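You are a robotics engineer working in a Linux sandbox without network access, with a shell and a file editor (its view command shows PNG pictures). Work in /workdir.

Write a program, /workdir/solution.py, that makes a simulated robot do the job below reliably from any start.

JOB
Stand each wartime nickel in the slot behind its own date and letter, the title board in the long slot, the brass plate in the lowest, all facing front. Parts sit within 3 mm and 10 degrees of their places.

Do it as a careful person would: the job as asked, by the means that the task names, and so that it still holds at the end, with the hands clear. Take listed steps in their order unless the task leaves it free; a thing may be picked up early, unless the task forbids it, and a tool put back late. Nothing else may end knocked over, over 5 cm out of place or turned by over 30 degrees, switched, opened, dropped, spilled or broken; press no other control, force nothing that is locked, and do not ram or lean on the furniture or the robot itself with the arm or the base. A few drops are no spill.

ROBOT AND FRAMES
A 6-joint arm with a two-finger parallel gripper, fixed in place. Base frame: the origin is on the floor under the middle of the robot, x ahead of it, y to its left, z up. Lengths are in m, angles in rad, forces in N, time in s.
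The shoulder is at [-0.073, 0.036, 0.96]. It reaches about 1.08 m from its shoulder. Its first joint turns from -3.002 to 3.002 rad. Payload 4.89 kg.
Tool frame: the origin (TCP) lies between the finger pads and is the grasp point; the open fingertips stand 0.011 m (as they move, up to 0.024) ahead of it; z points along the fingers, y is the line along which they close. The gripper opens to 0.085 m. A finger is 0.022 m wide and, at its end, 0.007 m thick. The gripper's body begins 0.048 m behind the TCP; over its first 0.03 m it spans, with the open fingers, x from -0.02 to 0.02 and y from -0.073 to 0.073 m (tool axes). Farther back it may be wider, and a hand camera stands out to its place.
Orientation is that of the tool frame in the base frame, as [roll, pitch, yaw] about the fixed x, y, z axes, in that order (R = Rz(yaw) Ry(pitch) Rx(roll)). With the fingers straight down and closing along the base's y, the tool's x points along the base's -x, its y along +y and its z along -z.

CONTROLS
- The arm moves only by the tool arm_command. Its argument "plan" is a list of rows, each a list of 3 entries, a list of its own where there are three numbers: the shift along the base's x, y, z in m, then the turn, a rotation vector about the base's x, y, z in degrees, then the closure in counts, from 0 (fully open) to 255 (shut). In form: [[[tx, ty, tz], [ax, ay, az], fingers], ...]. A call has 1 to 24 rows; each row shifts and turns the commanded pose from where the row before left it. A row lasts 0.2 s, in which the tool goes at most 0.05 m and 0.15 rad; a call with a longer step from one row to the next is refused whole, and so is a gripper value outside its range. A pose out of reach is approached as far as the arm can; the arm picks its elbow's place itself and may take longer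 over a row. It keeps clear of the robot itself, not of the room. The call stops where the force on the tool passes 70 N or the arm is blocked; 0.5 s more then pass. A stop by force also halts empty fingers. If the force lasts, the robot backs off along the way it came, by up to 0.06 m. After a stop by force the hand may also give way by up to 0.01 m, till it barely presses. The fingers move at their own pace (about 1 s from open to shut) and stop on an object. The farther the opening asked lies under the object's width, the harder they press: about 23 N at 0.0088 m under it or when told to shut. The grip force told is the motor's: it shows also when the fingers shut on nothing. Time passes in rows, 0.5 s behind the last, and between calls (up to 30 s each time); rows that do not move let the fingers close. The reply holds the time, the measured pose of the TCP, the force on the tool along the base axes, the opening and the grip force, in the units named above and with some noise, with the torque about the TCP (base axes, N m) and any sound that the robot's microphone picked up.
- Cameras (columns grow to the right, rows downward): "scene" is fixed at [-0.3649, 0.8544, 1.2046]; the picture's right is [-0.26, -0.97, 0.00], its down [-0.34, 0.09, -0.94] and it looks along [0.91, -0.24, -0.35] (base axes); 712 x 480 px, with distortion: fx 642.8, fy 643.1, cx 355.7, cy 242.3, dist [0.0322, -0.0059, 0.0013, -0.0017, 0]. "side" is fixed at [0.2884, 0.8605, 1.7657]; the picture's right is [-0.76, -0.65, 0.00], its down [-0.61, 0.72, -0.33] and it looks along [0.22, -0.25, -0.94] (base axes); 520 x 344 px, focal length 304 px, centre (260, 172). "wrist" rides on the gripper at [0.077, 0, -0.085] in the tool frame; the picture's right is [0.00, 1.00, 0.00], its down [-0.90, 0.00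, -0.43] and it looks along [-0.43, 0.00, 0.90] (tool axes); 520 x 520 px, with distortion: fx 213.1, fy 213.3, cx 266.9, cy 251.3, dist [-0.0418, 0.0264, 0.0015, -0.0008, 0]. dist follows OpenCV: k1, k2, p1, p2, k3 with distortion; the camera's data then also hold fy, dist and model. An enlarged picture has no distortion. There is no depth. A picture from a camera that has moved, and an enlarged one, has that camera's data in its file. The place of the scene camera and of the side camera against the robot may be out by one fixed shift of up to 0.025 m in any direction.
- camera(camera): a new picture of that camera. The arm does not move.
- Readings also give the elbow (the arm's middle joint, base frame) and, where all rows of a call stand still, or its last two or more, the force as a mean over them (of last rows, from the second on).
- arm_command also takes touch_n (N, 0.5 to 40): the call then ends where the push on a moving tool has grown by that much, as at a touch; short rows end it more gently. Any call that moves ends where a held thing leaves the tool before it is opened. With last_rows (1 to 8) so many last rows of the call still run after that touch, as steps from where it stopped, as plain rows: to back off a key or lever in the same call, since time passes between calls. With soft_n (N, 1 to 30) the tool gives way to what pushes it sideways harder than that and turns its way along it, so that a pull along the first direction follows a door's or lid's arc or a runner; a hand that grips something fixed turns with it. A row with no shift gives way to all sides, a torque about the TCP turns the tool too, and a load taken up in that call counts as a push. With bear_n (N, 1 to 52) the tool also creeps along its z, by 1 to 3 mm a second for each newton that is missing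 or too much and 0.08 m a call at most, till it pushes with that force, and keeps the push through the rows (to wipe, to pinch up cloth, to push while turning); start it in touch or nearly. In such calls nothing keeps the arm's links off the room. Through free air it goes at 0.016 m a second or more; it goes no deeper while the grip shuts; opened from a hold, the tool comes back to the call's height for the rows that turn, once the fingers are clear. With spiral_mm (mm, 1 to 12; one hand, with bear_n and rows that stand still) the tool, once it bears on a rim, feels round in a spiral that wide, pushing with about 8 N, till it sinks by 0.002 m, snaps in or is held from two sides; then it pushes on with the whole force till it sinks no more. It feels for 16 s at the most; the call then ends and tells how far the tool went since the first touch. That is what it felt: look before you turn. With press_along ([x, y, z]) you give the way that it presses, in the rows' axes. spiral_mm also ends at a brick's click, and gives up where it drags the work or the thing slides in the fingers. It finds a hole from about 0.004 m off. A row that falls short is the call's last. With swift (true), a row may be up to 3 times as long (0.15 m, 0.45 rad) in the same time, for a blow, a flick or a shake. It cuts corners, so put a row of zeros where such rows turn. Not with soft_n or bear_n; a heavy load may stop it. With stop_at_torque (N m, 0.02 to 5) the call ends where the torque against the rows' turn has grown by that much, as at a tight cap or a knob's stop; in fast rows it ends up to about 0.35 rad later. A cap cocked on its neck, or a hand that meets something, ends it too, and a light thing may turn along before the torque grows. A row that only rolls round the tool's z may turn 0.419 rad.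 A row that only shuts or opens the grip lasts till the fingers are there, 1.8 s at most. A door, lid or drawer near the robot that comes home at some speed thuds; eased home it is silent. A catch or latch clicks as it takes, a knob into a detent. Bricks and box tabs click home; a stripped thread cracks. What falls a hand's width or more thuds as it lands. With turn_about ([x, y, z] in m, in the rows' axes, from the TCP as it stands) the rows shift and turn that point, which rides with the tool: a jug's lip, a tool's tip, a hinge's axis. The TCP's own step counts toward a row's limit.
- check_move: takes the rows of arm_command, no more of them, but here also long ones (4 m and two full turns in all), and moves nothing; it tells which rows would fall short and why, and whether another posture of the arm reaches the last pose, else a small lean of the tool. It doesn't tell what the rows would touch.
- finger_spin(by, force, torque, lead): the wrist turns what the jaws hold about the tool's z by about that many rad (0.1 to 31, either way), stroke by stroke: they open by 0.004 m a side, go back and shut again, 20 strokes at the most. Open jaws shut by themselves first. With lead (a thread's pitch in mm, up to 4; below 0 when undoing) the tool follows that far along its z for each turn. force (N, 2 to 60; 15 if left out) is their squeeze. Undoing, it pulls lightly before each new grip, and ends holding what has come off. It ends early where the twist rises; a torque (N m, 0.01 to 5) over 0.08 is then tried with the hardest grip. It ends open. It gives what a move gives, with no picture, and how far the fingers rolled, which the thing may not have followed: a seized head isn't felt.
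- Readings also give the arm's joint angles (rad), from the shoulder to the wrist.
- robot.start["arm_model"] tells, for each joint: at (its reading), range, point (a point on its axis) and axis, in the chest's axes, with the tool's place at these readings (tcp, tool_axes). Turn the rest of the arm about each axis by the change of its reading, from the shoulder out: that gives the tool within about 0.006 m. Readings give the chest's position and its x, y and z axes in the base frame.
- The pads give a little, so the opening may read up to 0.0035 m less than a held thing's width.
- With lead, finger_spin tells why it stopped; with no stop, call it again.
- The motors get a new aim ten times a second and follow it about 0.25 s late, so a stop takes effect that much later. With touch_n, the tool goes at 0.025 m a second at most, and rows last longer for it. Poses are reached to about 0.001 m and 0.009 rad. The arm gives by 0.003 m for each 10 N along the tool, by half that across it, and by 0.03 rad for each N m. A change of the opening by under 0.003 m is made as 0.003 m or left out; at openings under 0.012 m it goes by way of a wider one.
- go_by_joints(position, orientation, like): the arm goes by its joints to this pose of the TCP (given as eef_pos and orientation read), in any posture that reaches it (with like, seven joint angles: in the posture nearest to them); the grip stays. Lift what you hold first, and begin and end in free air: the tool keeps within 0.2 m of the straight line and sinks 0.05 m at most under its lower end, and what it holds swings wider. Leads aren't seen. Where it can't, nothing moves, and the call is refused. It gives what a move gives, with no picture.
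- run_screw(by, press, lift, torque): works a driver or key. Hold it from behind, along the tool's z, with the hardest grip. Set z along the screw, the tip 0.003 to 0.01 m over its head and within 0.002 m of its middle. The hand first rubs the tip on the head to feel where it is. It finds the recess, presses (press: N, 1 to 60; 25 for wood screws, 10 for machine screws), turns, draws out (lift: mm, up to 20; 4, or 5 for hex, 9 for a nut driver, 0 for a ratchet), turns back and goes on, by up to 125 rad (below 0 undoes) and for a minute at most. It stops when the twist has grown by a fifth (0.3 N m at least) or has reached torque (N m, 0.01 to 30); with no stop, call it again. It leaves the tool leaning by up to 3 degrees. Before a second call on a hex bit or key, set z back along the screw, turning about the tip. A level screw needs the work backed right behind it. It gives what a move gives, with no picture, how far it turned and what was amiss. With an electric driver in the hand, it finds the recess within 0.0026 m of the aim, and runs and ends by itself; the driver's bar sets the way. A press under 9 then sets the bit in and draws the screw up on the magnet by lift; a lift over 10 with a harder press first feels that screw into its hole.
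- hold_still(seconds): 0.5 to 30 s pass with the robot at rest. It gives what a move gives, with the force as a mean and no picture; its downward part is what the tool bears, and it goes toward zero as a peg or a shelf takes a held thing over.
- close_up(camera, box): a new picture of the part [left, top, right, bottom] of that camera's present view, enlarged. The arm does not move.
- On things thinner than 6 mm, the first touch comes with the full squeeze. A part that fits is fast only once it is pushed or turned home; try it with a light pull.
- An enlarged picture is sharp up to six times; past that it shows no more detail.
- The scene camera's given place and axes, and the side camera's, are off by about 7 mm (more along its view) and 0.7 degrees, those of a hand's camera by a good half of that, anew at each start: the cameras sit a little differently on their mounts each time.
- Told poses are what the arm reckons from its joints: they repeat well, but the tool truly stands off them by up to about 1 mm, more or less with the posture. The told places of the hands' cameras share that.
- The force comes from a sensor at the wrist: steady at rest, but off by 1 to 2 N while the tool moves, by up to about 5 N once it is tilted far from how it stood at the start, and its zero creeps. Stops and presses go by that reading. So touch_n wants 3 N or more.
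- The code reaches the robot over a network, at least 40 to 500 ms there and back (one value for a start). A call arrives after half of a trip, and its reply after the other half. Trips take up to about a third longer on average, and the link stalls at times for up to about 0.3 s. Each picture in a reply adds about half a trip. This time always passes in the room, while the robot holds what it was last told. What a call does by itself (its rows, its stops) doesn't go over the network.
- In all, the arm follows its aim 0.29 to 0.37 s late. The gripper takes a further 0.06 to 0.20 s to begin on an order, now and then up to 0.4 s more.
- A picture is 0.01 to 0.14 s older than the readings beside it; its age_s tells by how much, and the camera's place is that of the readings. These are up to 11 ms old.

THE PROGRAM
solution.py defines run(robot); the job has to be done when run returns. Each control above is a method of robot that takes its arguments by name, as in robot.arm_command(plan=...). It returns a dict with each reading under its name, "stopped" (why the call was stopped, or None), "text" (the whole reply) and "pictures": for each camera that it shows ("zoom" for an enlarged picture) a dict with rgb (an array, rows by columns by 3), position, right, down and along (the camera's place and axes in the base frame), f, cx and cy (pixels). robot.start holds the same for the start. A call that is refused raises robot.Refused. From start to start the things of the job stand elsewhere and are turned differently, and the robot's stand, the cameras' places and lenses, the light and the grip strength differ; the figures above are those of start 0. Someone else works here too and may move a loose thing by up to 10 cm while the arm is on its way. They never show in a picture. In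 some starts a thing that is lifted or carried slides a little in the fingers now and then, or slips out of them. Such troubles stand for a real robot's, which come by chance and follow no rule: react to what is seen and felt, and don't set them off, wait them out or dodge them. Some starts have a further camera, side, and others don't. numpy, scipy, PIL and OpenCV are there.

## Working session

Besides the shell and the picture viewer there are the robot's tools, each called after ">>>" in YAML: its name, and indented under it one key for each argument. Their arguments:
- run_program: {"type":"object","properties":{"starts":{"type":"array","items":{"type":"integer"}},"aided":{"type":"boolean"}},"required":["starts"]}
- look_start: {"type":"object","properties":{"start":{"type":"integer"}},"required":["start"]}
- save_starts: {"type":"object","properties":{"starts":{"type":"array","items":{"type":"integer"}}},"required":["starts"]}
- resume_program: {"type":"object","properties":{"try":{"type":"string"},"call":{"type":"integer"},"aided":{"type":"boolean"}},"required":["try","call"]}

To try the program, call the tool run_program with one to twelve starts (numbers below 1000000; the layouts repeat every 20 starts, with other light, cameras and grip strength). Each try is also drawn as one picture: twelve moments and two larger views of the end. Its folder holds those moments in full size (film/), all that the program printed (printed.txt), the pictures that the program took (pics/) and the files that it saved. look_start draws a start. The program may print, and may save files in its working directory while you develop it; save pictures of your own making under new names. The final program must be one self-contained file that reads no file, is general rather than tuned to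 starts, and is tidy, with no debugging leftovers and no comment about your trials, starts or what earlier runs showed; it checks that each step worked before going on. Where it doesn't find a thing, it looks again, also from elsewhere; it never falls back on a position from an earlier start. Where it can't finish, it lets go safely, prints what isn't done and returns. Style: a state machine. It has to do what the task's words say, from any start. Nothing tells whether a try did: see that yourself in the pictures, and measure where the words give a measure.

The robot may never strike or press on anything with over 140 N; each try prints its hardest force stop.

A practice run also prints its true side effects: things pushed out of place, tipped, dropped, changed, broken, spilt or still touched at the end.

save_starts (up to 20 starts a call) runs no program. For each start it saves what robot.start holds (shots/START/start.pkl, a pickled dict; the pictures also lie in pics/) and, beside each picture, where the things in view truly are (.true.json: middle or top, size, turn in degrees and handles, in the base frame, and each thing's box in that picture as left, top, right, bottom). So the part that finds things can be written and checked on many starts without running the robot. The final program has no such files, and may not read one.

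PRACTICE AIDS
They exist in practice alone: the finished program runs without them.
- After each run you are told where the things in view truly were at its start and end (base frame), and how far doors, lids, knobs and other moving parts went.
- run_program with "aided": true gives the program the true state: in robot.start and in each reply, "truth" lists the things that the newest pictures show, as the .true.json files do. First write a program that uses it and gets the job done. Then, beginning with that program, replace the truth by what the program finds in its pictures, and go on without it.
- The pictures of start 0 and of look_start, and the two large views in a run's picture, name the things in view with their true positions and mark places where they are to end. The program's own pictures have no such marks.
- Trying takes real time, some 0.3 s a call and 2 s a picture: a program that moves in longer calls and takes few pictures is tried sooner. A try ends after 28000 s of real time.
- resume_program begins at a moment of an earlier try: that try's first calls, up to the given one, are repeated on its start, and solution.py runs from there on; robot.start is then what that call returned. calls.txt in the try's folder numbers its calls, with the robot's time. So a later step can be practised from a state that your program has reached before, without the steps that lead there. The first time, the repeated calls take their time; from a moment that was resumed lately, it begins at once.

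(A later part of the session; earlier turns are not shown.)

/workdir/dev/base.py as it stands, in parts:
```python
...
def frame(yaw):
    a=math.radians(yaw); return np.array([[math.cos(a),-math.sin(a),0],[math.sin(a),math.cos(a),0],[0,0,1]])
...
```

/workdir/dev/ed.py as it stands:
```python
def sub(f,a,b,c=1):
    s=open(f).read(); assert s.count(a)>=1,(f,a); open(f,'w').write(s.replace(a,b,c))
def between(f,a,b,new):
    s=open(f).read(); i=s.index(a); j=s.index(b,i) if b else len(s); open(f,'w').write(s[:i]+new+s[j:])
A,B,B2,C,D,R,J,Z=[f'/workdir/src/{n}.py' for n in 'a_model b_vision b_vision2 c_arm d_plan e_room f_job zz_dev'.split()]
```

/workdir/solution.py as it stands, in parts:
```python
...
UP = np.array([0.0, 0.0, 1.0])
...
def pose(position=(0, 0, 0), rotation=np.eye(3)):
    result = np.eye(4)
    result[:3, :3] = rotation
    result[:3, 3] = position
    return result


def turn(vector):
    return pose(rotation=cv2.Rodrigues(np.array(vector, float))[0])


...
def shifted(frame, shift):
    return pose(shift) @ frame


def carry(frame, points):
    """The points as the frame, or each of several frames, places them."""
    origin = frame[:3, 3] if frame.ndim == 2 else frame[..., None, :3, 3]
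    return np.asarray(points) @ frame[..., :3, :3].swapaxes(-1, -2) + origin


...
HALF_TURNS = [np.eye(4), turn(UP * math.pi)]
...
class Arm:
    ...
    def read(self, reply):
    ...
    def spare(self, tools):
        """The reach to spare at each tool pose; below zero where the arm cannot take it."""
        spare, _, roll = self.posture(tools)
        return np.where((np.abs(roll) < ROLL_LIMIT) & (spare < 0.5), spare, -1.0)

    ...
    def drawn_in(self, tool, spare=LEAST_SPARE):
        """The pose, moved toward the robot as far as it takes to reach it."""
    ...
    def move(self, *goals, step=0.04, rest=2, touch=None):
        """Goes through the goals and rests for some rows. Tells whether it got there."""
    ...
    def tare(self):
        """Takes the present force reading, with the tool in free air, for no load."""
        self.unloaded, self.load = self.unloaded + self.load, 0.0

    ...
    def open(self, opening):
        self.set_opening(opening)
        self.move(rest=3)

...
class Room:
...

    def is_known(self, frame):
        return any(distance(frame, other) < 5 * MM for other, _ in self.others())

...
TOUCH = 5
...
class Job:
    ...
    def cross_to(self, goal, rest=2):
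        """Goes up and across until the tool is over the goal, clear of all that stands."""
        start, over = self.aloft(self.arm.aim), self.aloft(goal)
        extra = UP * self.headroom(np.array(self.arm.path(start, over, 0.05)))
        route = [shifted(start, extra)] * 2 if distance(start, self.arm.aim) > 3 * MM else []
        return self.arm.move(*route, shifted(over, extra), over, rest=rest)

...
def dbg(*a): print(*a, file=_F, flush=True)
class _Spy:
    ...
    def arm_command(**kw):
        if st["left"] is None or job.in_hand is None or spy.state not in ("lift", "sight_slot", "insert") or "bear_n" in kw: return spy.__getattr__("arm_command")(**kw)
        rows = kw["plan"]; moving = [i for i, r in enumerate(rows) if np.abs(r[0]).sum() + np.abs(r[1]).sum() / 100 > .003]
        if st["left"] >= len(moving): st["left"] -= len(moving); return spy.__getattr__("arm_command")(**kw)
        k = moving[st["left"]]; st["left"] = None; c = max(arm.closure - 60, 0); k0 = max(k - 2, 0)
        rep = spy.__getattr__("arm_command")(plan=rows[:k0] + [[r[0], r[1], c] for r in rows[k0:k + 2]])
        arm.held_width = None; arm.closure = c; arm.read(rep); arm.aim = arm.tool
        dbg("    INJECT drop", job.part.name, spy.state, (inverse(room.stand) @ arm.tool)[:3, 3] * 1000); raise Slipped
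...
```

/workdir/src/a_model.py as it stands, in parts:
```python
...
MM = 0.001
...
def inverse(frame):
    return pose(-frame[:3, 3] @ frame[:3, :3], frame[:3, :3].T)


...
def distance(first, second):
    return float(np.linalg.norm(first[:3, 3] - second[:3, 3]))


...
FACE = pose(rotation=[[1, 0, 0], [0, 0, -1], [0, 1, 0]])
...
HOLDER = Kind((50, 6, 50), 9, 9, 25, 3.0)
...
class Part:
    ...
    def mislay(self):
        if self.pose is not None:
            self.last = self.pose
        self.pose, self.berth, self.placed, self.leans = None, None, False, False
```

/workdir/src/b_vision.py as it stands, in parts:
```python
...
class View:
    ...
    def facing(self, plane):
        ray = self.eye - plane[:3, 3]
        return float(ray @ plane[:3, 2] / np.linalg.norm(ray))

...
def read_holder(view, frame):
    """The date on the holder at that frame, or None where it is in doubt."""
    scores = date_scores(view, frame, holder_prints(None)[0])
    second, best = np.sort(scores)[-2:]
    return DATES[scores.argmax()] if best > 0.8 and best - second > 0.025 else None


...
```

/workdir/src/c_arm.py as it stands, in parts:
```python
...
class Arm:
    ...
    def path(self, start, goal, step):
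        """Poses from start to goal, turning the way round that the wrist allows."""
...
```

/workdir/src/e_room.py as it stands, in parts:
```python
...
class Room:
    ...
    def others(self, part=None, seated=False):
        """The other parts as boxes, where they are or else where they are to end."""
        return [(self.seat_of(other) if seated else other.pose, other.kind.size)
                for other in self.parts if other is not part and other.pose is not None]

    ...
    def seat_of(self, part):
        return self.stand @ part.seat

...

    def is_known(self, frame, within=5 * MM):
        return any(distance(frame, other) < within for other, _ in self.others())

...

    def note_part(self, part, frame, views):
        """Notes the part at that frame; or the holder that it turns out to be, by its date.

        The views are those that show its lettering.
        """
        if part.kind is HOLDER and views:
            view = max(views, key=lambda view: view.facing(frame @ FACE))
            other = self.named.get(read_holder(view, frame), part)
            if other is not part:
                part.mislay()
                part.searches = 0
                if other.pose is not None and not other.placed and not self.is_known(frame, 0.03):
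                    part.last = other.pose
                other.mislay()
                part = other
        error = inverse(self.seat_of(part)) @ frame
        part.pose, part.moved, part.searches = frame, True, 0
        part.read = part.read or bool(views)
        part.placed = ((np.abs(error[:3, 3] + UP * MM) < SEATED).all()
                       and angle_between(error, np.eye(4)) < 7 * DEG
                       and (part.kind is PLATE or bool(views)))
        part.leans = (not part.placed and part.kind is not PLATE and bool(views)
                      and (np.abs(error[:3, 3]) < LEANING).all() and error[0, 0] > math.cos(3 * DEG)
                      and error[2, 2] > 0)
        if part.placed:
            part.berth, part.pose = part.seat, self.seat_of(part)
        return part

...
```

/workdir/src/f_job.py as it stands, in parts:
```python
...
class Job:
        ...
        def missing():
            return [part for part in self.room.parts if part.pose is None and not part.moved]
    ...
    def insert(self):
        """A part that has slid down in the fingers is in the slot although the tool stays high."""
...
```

```bash
cd /workdir && cat > /tmp/e.py <<'EOF'
import sys; sys.path.insert(0,'dev')
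from ed import *
between(R,'''    def note_part(self''','''        error = inverse(self.seat_of(part)) @ frame''','''    def identify(self, part, frame, views):
        """The holder at that frame, by its date. If it is another one, this one is missing."""
        view = max(views, key=lambda view: view.facing(frame @ FACE))
        other = self.named.get(read_holder(view, frame), part)
        if other is not part:
            part.mislay()
            part.searches = 0
            if other.pose is not None and not other.placed and distance(frame, other.pose) > 0.03:
                part.last = other.pose
            other.mislay()
        return other

    def note_part(self, part, frame, views):
        """Notes and gives the part at that frame. The views are those that show its lettering."""
        if part.kind is HOLDER and views:
            part = self.identify(part, frame, views)
''')
sub(R,'''    def is_known(self, frame, within=5 * MM):
        return any(distance(frame, other) < within for other, _ in self.others())''','''    def is_known(self, frame):
        return any(distance(frame, other) < 5 * MM for other, _ in self.others())''')
EOF
python3 /tmp/e.py; awk 'length>100' src/[a-f]*.py; cat src/b_vision2.py; grep -n "shade" src/[a-f]*.py
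```

```text
# ---------------------------------------------------------------- seeing a part that has fallen

COIN_RADIUS = 10.6 * MM
COIN_HEIGHT = -2 * MM
OVER_KNOWN = 0.5
ROUGH = np.array([1 * MM, 1 * MM, 1 * MM, 0.7 * DEG, 1 * DEG, 1 * DEG])


def shades(rgb):
    """Redness, yellowness and brightness of each pixel, all as logarithms."""
    logs = np.log(cv2.GaussianBlur(rgb, (0, 0), 0.8) + 4)
    return np.dstack([logs[..., 0] - logs[..., 1], logs[..., 1] - logs[..., 2], logs.mean(axis=2)])


def shade_of(view, frame, kind):
    """The shade of a part's front."""
    plane = frame @ pose([0, -kind.size[1] / 2, kind.size[2] / 5]) @ FACE
    spots = np.mgrid[-0.4:0.4:9j, -0.25:0.25:5j, 0:1].reshape(3, -1).T * kind.size[[0, 2, 1]]
    return np.median(sample(shades(view.rgb), view.project(carry(plane, spots))[None])[0], axis=0)


def sample(image, pixels):
    return cv2.remap(image, np.ascontiguousarray(pixels, np.float32), None, cv2.INTER_LINEAR)


class Wireframe:
    """Short strokes along a part's edges and coin rims, each with the two faces that meet there."""

    def __init__(self, kind):
        strokes = []
        for a, b, c in ((0, 1, 2), (2, 1, 0)):
            for first, second, step in itertools.product((-1, 1), (-1, 1), np.arange(-3.5, 4) / 8):
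                along, side, face = np.eye(3)[a], first * np.eye(3)[c], second * np.eye(3)[b]
                middle = (along * step + (side + face) / 2) * kind.size
                strokes.append((middle, along, face, side, kind.size[a] / 8))
        for sign, angle in itertools.product((-1, 1), np.arange(12) * 30 * DEG):
            if kind is HOLDER:
                face, spoke = sign * np.eye(3)[1], np.array([math.cos(angle), 0, math.sin(angle)])
                middle = face * kind.size / 2 + UP * COIN_HEIGHT + COIN_RADIUS * spoke
                strokes.append((middle, np.cross(face, spoke), face, 0 * face, 10 * MM))
        middles, alongs, self.faces, self.sides, self.weights = map(np.array, zip(*strokes))
        self.middles, self.on_coin = middles, ~self.sides.any(axis=1)
        self.points = np.vstack([middles, middles + alongs * MM]).astype(np.float32)
        inner = np.mgrid[-0.4:0.4:6j, 0:1, -0.4:0.4:4j].reshape(3, -1).T * kind.size
        self.inner = inner.astype(np.float32)
        self.outer = 1.6 * self.inner[np.abs(inner / kind.size).max(axis=1) > 0.39]

    def strengths(self, eyes):
        """How much each stroke counts, for eyes given in the part's frame."""
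        face = eyes @ self.faces.T - (self.middles * self.faces).sum(axis=1)
        side = eyes @ self.sides.T - (self.middles * self.sides).sum(axis=1)
        edge = np.array([0, 1, 0.3])[(face > 0).astype(int) + (side > 0)]
        coin = np.clip(2.5 * face / np.linalg.norm(eyes, axis=1, keepdims=True), 0, 1)
        return np.where(self.on_coin, coin, edge) * self.weights


class Evidence:
    """What one view shows of a part: edges, its colour and coins. Known things count less."""

    def __init__(self, view, part, known):
        self.view = view
        self.known = np.array([frame[:3, 3] for frame, _ in known]).reshape(-1, 3)
        self.free = np.ones(view.rgb.shape[:2], np.float32)
        for frame, size in known:
            outline = view.project(carry(frame, corners(size + 2 * MM)))
            if np.abs(outline).max() < 5000:
                cv2.fillConvexPoly(self.free, cv2.convexHull(outline.astype(np.int32)), 0)
        weight = np.maximum(self.free, OVER_KNOWN * (part.kind is HOLDER))
        self.shades = shades(view.rgb)
        across, down = (cv2.Sobel(self.shades * np.float32([2, 2, 1]), -1, *order, scale=1 / 8)
                        for order in ((1, 0), (0, 1)))
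        xx, yy, xy = (product.sum(axis=2) for product in (across ** 2, down ** 2, across * down))
        size = np.sqrt(xx + yy) + 1e-6
        slant = np.dstack([yy - xx, -2 * xy]) * (weight / (size * (size + 0.035)))[..., None]
        self.edges = [cv2.GaussianBlur(slant, (0, 0), blur) * gain
                      for blur, gain in ((5, 3), (2.5, 1.7), (0.6, 1))]
        self.colour = None
        if part.kind is not HOLDER:
            red, yellow, light = np.moveaxis(self.shades - part.shade.astype(np.float32), 2, 0)
            if part.kind is TITLE:
                match = np.minimum((0.17 - red - yellow) / 0.1, (1.0 - light) / 0.3)
            else:
                match = np.minimum((yellow - red + 0.22) / 0.1,
                                   (light + 0.7 + 1.5 * np.maximum(yellow, 0)) / 0.3)
            self.colour = cv2.GaussianBlur(np.clip(match, -1, 1) * self.free, (0, 0), 4)

    def coins(self):
        """Frames of holders that would show the coins in this view, each in both its slants."""
        grey = np.clip((self.shades[..., 2] - 2) * 70, 0, 255).astype(np.uint8)
        found = []
        for region in cv2.MSER_create(3, 60, 6000, 0.5).detectRegions(grey)[0]:
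            hull = cv2.convexHull(region)
            spread = np.cov(region.T) + np.eye(2) / 12
            area = 4 * math.pi * math.sqrt(max(np.linalg.det(spread), 0))
            if len(hull) < 8 or len(region) < 0.985 * area:
                continue
            rays = np.c_[region, np.ones(len(region))] @ np.linalg.inv(self.view.matrix[:, :3]).T
            rays /= np.linalg.norm(rays, axis=1, keepdims=True)
            (_, minor, major), axes = np.linalg.eigh(np.cov(rays.T))
            ray, ratio = rays.mean(axis=0), math.sqrt(minor / major)
            centre = self.view.eye + ray * COIN_RADIUS / (2 * math.sqrt(major))
            aside = np.linalg.norm(np.cross(self.known - self.view.eye, ray), axis=1)
            if (ratio > 0.18 and aside.min(initial=1) > 8 * MM
                    and all(np.linalg.norm(centre - other) > 8 * MM for other, _ in found)):
                found += [(centre, ratio * ray + sign * math.sqrt(1 - ratio ** 2) * axes[:, 1])
                          for sign in (-1, 1)]
        return [facing_frame(centre + back * HOLDER.size[1] / 2, back) for centre, back in found]

    def pixels(self, frames, points):
        matrices = (self.view.matrix @ frames).astype(np.float32)
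        image = points @ matrices[:, :, :3].transpose(0, 2, 1) + matrices[:, None, :, 3]
        return image[..., :2] / np.maximum(image[..., 2:], 1e-3)

    def tint(self, frame, wireframe):
        """How well the part's colour fills its face at that frame."""
        if self.colour is None:
            return 1
        return sample(self.colour, self.pixels(frame[None], wireframe.inner)).mean()

    def agreement(self, frames, wireframe, level):
        """For each frame, how well the part there explains the view, and how much of it shows."""
        middles, ends = np.split(self.pixels(frames, wireframe.points), 2, axis=1)
        across, down = np.moveaxis(ends - middles, 2, 0)
        slant = sample(self.edges[level], middles)
        along = ((slant[..., 0] * (across ** 2 - down ** 2) + slant[..., 1] * 2 * across * down)
                 / (across ** 2 + down ** 2 + 0.05))
        eyes = np.einsum("nij,ni->nj", frames[:, :3, :3], self.view.eye - frames[:, :3, 3])
        strengths = wireframe.strengths(eyes)
        score = (np.maximum(along, -0.1) * strengths).sum(axis=1)
        if self.colour is not None:
            inside = sample(self.colour, self.pixels(frames, wireframe.inner)).mean(axis=1)
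            around = sample(self.colour, self.pixels(frames, wireframe.outer))
            open_to_view = np.abs(eyes[:, 1]) / np.linalg.norm(eyes, axis=1) + 0.15
            score += ((inside - np.maximum(around, 0).mean(axis=1)) * open_to_view
                      * strengths.sum(axis=1) * (1.0, 0.5, 0.2)[level])
        return score, strengths.sum(axis=1)


def facing_frame(position, back):
    """A frame at the position whose y runs along back."""
    across = np.cross(back, UP + [0.01, 0.02, 0])
    across /= np.linalg.norm(across)
    return pose(position, np.column_stack([across, back / np.linalg.norm(back),
                                           np.cross(across, back) / np.linalg.norm(back)]))


def outline_guesses(evidence, kind, near):
    """Many rough frames for the part, from the coins or from the patches of its colour."""
    if kind is HOLDER:
        coins = [frame for seen in evidence for frame in seen.coins()
                 if -0.035 < frame[2, 3] - near[2] < 0.12]
        return [[frame @ turn([0, spin * DEG, 0]) @ pose(-UP * COIN_HEIGHT)
                 for spin in range(0, 360, 10)] for frame in coins]
    cells = near + np.mgrid[-0.16:0.16:65j, -0.16:0.16:65j, -0.02:0.1:25j].reshape(3, 65, -1).T
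    votes = sum(sample(cv2.GaussianBlur(np.maximum(seen.colour, 0), (0, 0), kind.size[2] * 400),
                       seen.view.project(cells)) ** 0.5 for seen in evidence).ravel()
    best = np.argsort(-votes)[:3000:10]
    centres = best_apart([(votes[k], pose(cells.reshape(-1, 3)[k])) for k in best], 3)
    backs = [math.sin(slope) * heading(yaw) + math.cos(slope) * UP
             for slope in np.arange(1, 92, 15) * DEG
             for yaw in np.linspace(0, math.tau, 1 + int(24 * math.sin(slope)), endpoint=False)]
    spins = np.array([turn([0, spin * DEG, 0]) for spin in range(0, 180, 12)])
    return [list(facing_frame(centre[:3, 3], back) @ spins) for centre in centres for back in backs]


def swayed(frame, lettering):
    """The frame swung and rolled in many ways about the middle of its lettering."""
    pivot, angles = pose(lettering.place[:3, 3]), np.arange(-40, 41, 10) * DEG
    return [frame @ pivot @ turn(UP * yaw) @ turn([0, roll, 0]) @ inverse(pivot)
            for yaw, roll in itertools.product(angles, repeat=2)]


def fit_outline(evidence, kind, groups):
    """The frame whose outline best agrees with the views, and its score; from groups of guesses."""
    wireframe, chance = Wireframe(kind), np.random.default_rng(0)

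    def scores(frames, level):
        sums = sum(np.array(seen.agreement(frames.reshape(-1, 4, 4), wireframe, level))
                   for seen in evidence)
        return (sums[0] / sums[1]).reshape(frames.shape[:-2])

    def changed(frames, changes):
        steps = np.tile(np.eye(4), (*changes.shape[:-1], 1, 1))
        steps[..., :3, 3] = changes[..., :3]
        steps[..., :3, :3] = Rotation.from_rotvec(
            changes[..., 3:].reshape(-1, 3)).as_matrix().reshape(*changes.shape[:-1], 3, 3)
        return frames @ steps

    frames = np.array([group[k] for group in groups
                       for k in np.argsort(-scores(np.array(group), 0))[:3]])
    size = np.r_[[1, 1, 1], 2.5 / kind.size[[2, 0, 0]]] * (2 if kind is TITLE else 1)
    for level, count, spread in ((0, 24, 4), (1, 12, 2), (2, 4, 1), (2, 4, 0.4)):
        frames = frames[np.argsort(-scores(frames, level))[:count]]
        if spread == 1 and kind is HOLDER:
            frames = np.vstack([frames @ spin for spin in QUARTER_TURNS])
        for shrink in np.geomspace(1, 0.35, 7):
            changes = chance.normal(size=(len(frames), 40, 6)) * size * spread * MM * shrink
            order = np.argsort(-scores(changed(frames[:, None], changes), level), axis=1)
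            best = np.take_along_axis(changes, order[:, :4, None], axis=1)
            frames = changed(frames, best.mean(axis=1))
    final = scores(frames, 2)
    return frames[final.argmax()], float(final.max())


def orient(views, part, frame):
    """Tells front from back and top from bottom, by the lettering or else by the turn before.

    Gives the frame and the views that show the lettering.
    """
    same = [frame @ spin @ flip for spin in part.kind.spins for flip in HALF_TURNS]
    seen = [sum(s.score for s in sight_all(views, option, part.prints, 4 * MM)) for option in same]
    if max(seen) > 0:
        frame = same[np.argmax(seen)]
    else:
        frame = min(same[:2] if part.kind is HOLDER else same,
                    key=lambda option: angle_between(option, part.last)
                    + 3 * max(view.facing(option @ FACE) for view in views))
    frame, sightings = track(views, frame, part.marks, ROUGH, 5 * MM) or (frame, [])
    return frame, reading(sightings)
src/a_model.py:210:        self.shade = None
src/b_vision2.py:10:def shades(rgb):
src/b_vision2.py:16:def shade_of(view, frame, kind):
src/b_vision2.py:17:    """The shade of a part's front."""
src/b_vision2.py:20:    return np.median(sample(shades(view.rgb), view.project(carry(plane, spots))[None])[0], axis=0)
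src/b_vision2.py:70:        self.shades = shades(view.rgb)
src/b_vision2.py:71:        across, down = (cv2.Sobel(self.shades * np.float32([2, 2, 1]), -1, *order, scale=1 / 8)
src/b_vision2.py:80:            red, yellow, light = np.moveaxis(self.shades - part.shade.astype(np.float32), 2, 0)
src/b_vision2.py:90:        grey = np.clip((self.shades[..., 2] - 2) * 70, 0, 255).astype(np.uint8)
src/e_room.py:165:                    part.shade = shade_of(view, part.pose, kind)
```

View /workdir/runs/031_start440/film.png

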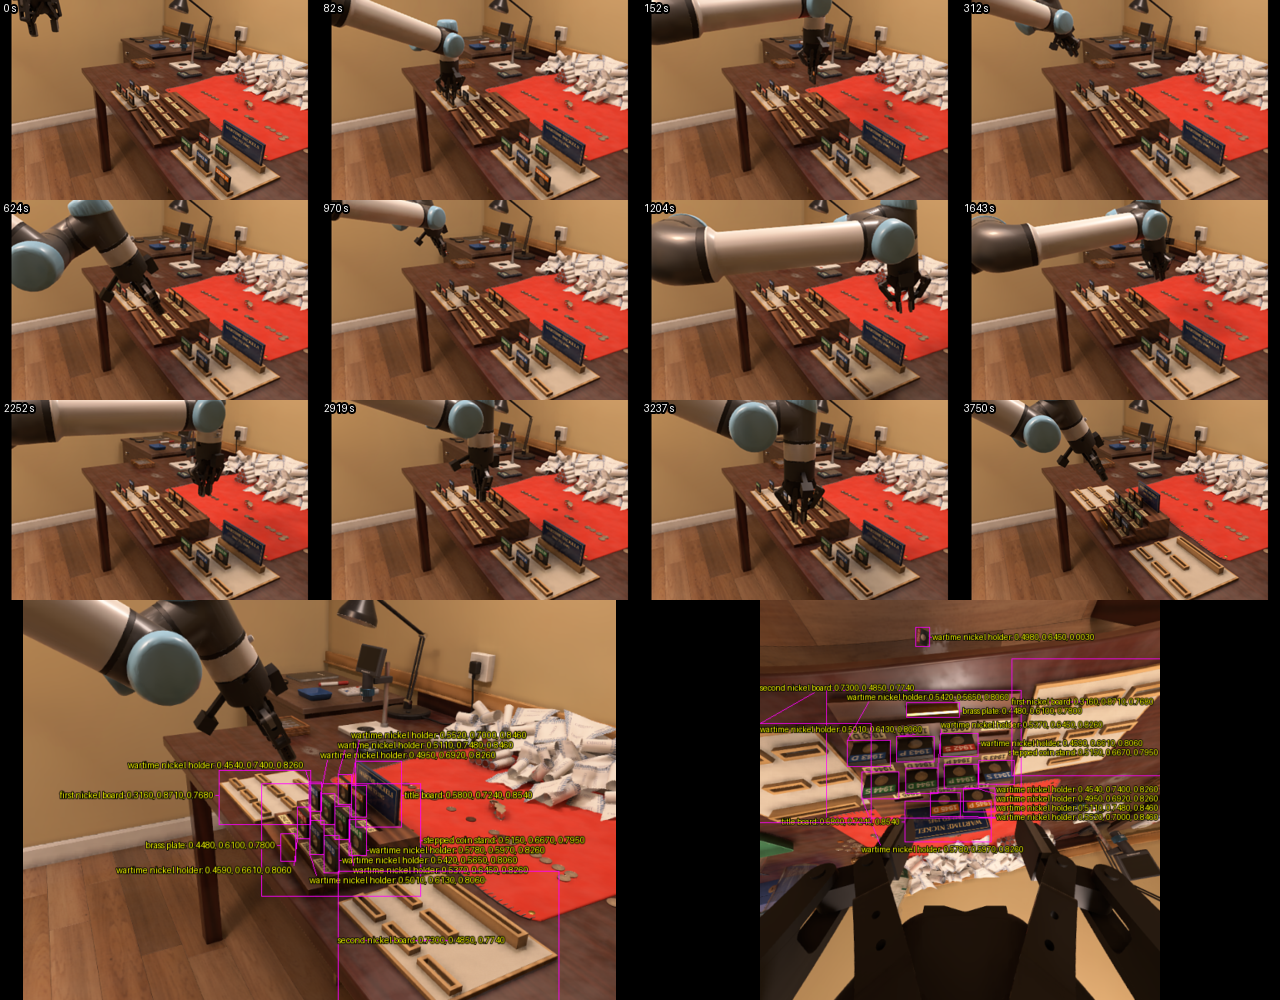

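```bash
cd /workdir && cat dev/heights.py; cat runs/030_start0/dev.txt | head -40; cat build.py
```

```text
def _first(job):
    room, arm, spy = job.room, job.arm, job.robot; st = dict(k=0)
    rng = np.random.default_rng(int(spy.start["pictures"]["scene"]["rgb"].astype(float).mean() * 1000)); st["k"] = int(rng.integers(2))
    def holders():
        T = spy.r.camera(camera="scene")["truth"]
        return [np.array(t["centre"]) for t in T if "holder" in t["name"]]
    def choose():
        todo = [p for p in room.parts if p.kind is HOLDER and not p.moved and p.pose is not None and p.attempts < 1]
        if not todo: return None
        job.part = todo[rng.integers(len(todo))]
        return job.take
    job.choose = choose; job.sight_part = choose
    def sight_slot():
        p = job.part; st["k"] += 1; z = (0.83, 0.905)[st["k"] % 2]
        F = arm.aim @ job.in_hand
        arm.move(shifted(arm.aim, UP * (z + .025 - F[2, 3])))
        before = holders(); F = arm.aim @ job.in_hand
        e = (room.stand[:3, 3] - F[:3, 3]) * [1, 1, 0]; far = np.linalg.norm(e); e /= far
        n = int(rng.integers(1, max(2, min(5, (far - .2) / .04 + 1)))); c0 = arm.closure; c = c0 - 60
        rows = [[list(e * .04), [0, 0, 0], c0 if i < n - 2 else c] for i in range(n)] + [[[0, 0, 0], [0, 0, 0], c]] * 5
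        arm.held_width = None; arm.closure = c; job.in_hand = None
        arm.read(spy.arm_command(plan=rows)); arm.aim = arm.tool
        arm.move(shifted(arm.aim, UP * (1.05 - arm.aim[2, 3])))
        after = holders(); at = F[:3, 3] + e * .04 * n
        new = [a for a in after if min(np.linalg.norm(a - b) for b in before) > .008]
        dbg("DROP", z, n, len(before), len(after), [(int(np.linalg.norm((a - at)[:2]) * 1000), int(a[2] * 1000)) for a in new])
        p.last = None
        return choose
    job.sight_slot = sight_slot
    return job.find_stand
[0-2 t5 c1.3] find_stand   err[-7.1 -0.5 -2.6] yaw0.1 tilt0/0 [510.1 672.1 757.4] -48.88
[2-14 t37 c9.8] calibrate  mount[-5.7  2.1 -3.5  2.9 -1.1 10.9] table 0.7614 err[-1.7 -0.2  1.4] yaw-0.4 tilt0/0 [513.7 668.2 761.4] -49.43
[14-18 t52 c4.2] survey  missing []
[18-18 t52 c0.0] choose 1944 P 1944 P
[18-28 t73 c0.1] take 1944 P F cost=0.0 z=[ 0.  0. -1.] tilt=0 spare=90 w=0.0064
DROP 0.83 2 11 11 [(154, 793)]
[29-32 t80 c0.1] sight_slot 1944 P  err[-1.7 -0.2  1.4] yaw-0.4 tilt0/0 [513.7 668.2 761.4] -49.43
[32-32 t80 c0.0] choose 1945 S 1945 S
[32-44 t101 c0.1] take 1945 S F cost=0.0 z=[-0.1  0.  -1. ] tilt=8 spare=28 w=0.0064
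   TEXT 47 heard: thud
DROP 0.905 1 11 11 [(33, 802)]
[45-48 t108 c0.1] sight_slot 1945 S  err[-1.7 -0.2  1.4] yaw-0.4 tilt0/0 [513.7 668.2 761.4] -49.43
[48-48 t108 c0.0] choose 1942 S 1942 S
[48-60 t128 c0.1] take 1942 S F cost=0.0 z=[ 0.  0. -1.] tilt=0 spare=68 w=0.0064
DROP 0.83 2 11 11 [(62, 802)]
[61-64 t135 c0.0] sight_slot 1942 S  err[-1.7 -0.2  1.4] yaw-0.4 tilt0/0 [513.7 668.2 761.4] -49.43
[64-64 t135 c0.0] choose 1945 P 1945 P
[64-70 t149 c0.1] take 1945 P F cost=0.0 z=[ 0.  0. -1.] tilt=0 spare=133 w=0.0064
DROP 0.905 4 11 11 [(68, 793)]
[71-74 t157 c0.1] sight_slot 1945 P  err[-1.7 -0.2  1.4] yaw-0.4 tilt0/0 [513.7 668.2 761.4] -49.43
[74-74 t157 c0.0] choose 1945 D 1945 D
[74-78 t168 c0.1] take 1945 D F cost=0.0 z=[ 0.  0. -1.] tilt=0 spare=106 w=0.0064
DROP 0.83 1 11 11 [(24, 802)]
[79-82 t175 c0.1] sight_slot 1945 D  err[-1.7 -0.2  1.4] yaw-0.4 tilt0/0 [513.7 668.2 761.4] -49.43
[82-82 t175 c0.0] choose 1943 S 1943 S
[82-90 t191 c0.1] take 1943 S F cost=0.0 z=[ 0.  0. -1.] tilt=0 spare=47 w=0.0064
   TEXT 93 heard: thud
DROP 0.905 1 11 11 [(49, 776)]
[91-94 t198 c0.1] sight_slot 1943 S  err[-1.7 -0.2  1.4] yaw-0.4 tilt0/0 [513.7 668.2 761.4] -49.43
[94-94 t198 c0.0] choose 1943 D 1943 D
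[94-99 t210 c0.1] take 1943 D F cost=0.0 z=[-0.4  0.  -0.9] tilt=23 spare=23 w=0.0064
DROP 0.83 1 11 11 [(155, 763)]
[100-103 t216 c0.1] sight_slot 1943 D  err[-1.7 -0.2  1.4] yaw-0.4 tilt0/0 [513.7 668.2 761.4] -49.43
[103-103 t216 c0.0] choose 1944 S 1944 S
[103-112 t234 c0.1] take 1944 S F cost=0.0 z=[ 0.  0. -1.] tilt=0 spare=165 w=0.0064
   TEXT 115 heard: thud
DROP 0.905 1 11 11 [(79, 768)]
[113-116 t241 c0.1] sight_slot 1944 S  err[-1.7 -0.2  1.4] yaw-0.4 tilt0/0 [513.7 668.2 761.4] -49.43
[116-116 t241 c0.0] choose 1942 P 1942 P
[116-123 t255 c0.1] take 1942 P F cost=0.0 z=[ 0.  0. -1.] tilt=0 spare=99 w=0.0064
import sys,glob,textwrap
dev=len(sys.argv)>1
src=''.join(open(f).read() for f in sorted(glob.glob('/workdir/src/*.py')) if dev or 'zz_' not in f)
src=src.replace('@SHEET@','\n'.join(textwrap.wrap(open('/workdir/dev/sheet.txt').read(),100)))
if len(sys.argv)>2: src+='\n'+open(sys.argv[2]).read()
open('/workdir/solution.py','w').write(src)
```

```bash
cd /workdir && cat > dev/heights2.py <<'EOF'
def _first(job):
    room, arm, spy = job.room, job.arm, job.robot; st = dict(k=0)
    rng = np.random.default_rng(int(spy.start["pictures"]["scene"]["rgb"].astype(float).mean() * 1000)); st["k"] = int(rng.integers(3))
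    def holders():
        T = spy.r.camera(camera="scene")["truth"]
        return [np.array(t["centre"]) for t in T if "holder" in t["name"]]
    def choose():
        todo = [p for p in room.parts if p.kind is HOLDER and not p.moved and p.pose is not None and p.attempts < 1]
        if not todo: return None
        job.part = todo[rng.integers(len(todo))]
        return job.take
    job.choose = choose; job.sight_part = choose
    def sight_slot():
        p = job.part; st["k"] += 1; z = (0.14, 0.168, 0.21)[st["k"] % 3]; S = room.stand
        side = np.sign(carry(inverse(S), arm.aim[:3, 3])[0]); before = holders(); L = carry(inverse(S), np.array(before))
        for _ in range(30):
            at = np.array([rng.uniform(-.09, .09), rng.uniform(-.06, .05), z - .025])
            near = (np.abs(L[:, 1] - at[1]) < .035) & (np.abs(L[:, 0] - at[0] - side * .04) < .1)
            if not near.any() or L[near, 2].max() < z - .08: break
        else: z = .168; at[2] = z - .025
        goal = arm.drawn_in(S @ pose(at + [side * .08, 0, 0]) @ turn(UP * rng.normal(0, .25)) @ inverse(job.in_hand))
        if arm.spare(goal) <= 0: goal = arm.drawn_in(S @ pose(at + [side * .08, 0, 0]) @ HALF_TURNS[1] @ inverse(job.in_hand))
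        job.cross_to(shifted(goal, UP * (.21 - z))); arm.tare(); arm.move(goal, step=.012, touch=TOUCH)
        e = -side * S[:3, 0]; c0 = arm.closure; c = c0 - 60
        rows = [[list(e * .04), [0, 0, 0], c0 if i < 1 else c] for i in range(3)] + [[[0, 0, 0], [0, 0, 0], c]] * 8
        arm.held_width = None; arm.closure = c; job.in_hand = None; a0 = carry(inverse(S), arm.tool[:3, 3])
        arm.read(spy.arm_command(plan=rows)); arm.aim = arm.tool
        arm.move(shifted(arm.aim, UP * (1.1 - arm.aim[2, 3])))
        after = holders()
        new = [a for a in after if min(np.linalg.norm(a - b) for b in before) > .012]
        dbg("DROP", z, [int(v) for v in (a0 + [-side * .08, 0, 0]) * 1000], len(before), len(after), [[int(v) for v in carry(inverse(S), a) * 1000] for a in new])
        p.last = None
        return choose
    job.sight_slot = sight_slot
    job.lose = choose
    return job.find_stand
EOF
python3 build.py dev dev/heights2.py && python3 -c "import ast;ast.parse(open('solution.py').read())"
```

```text
(no output)
```

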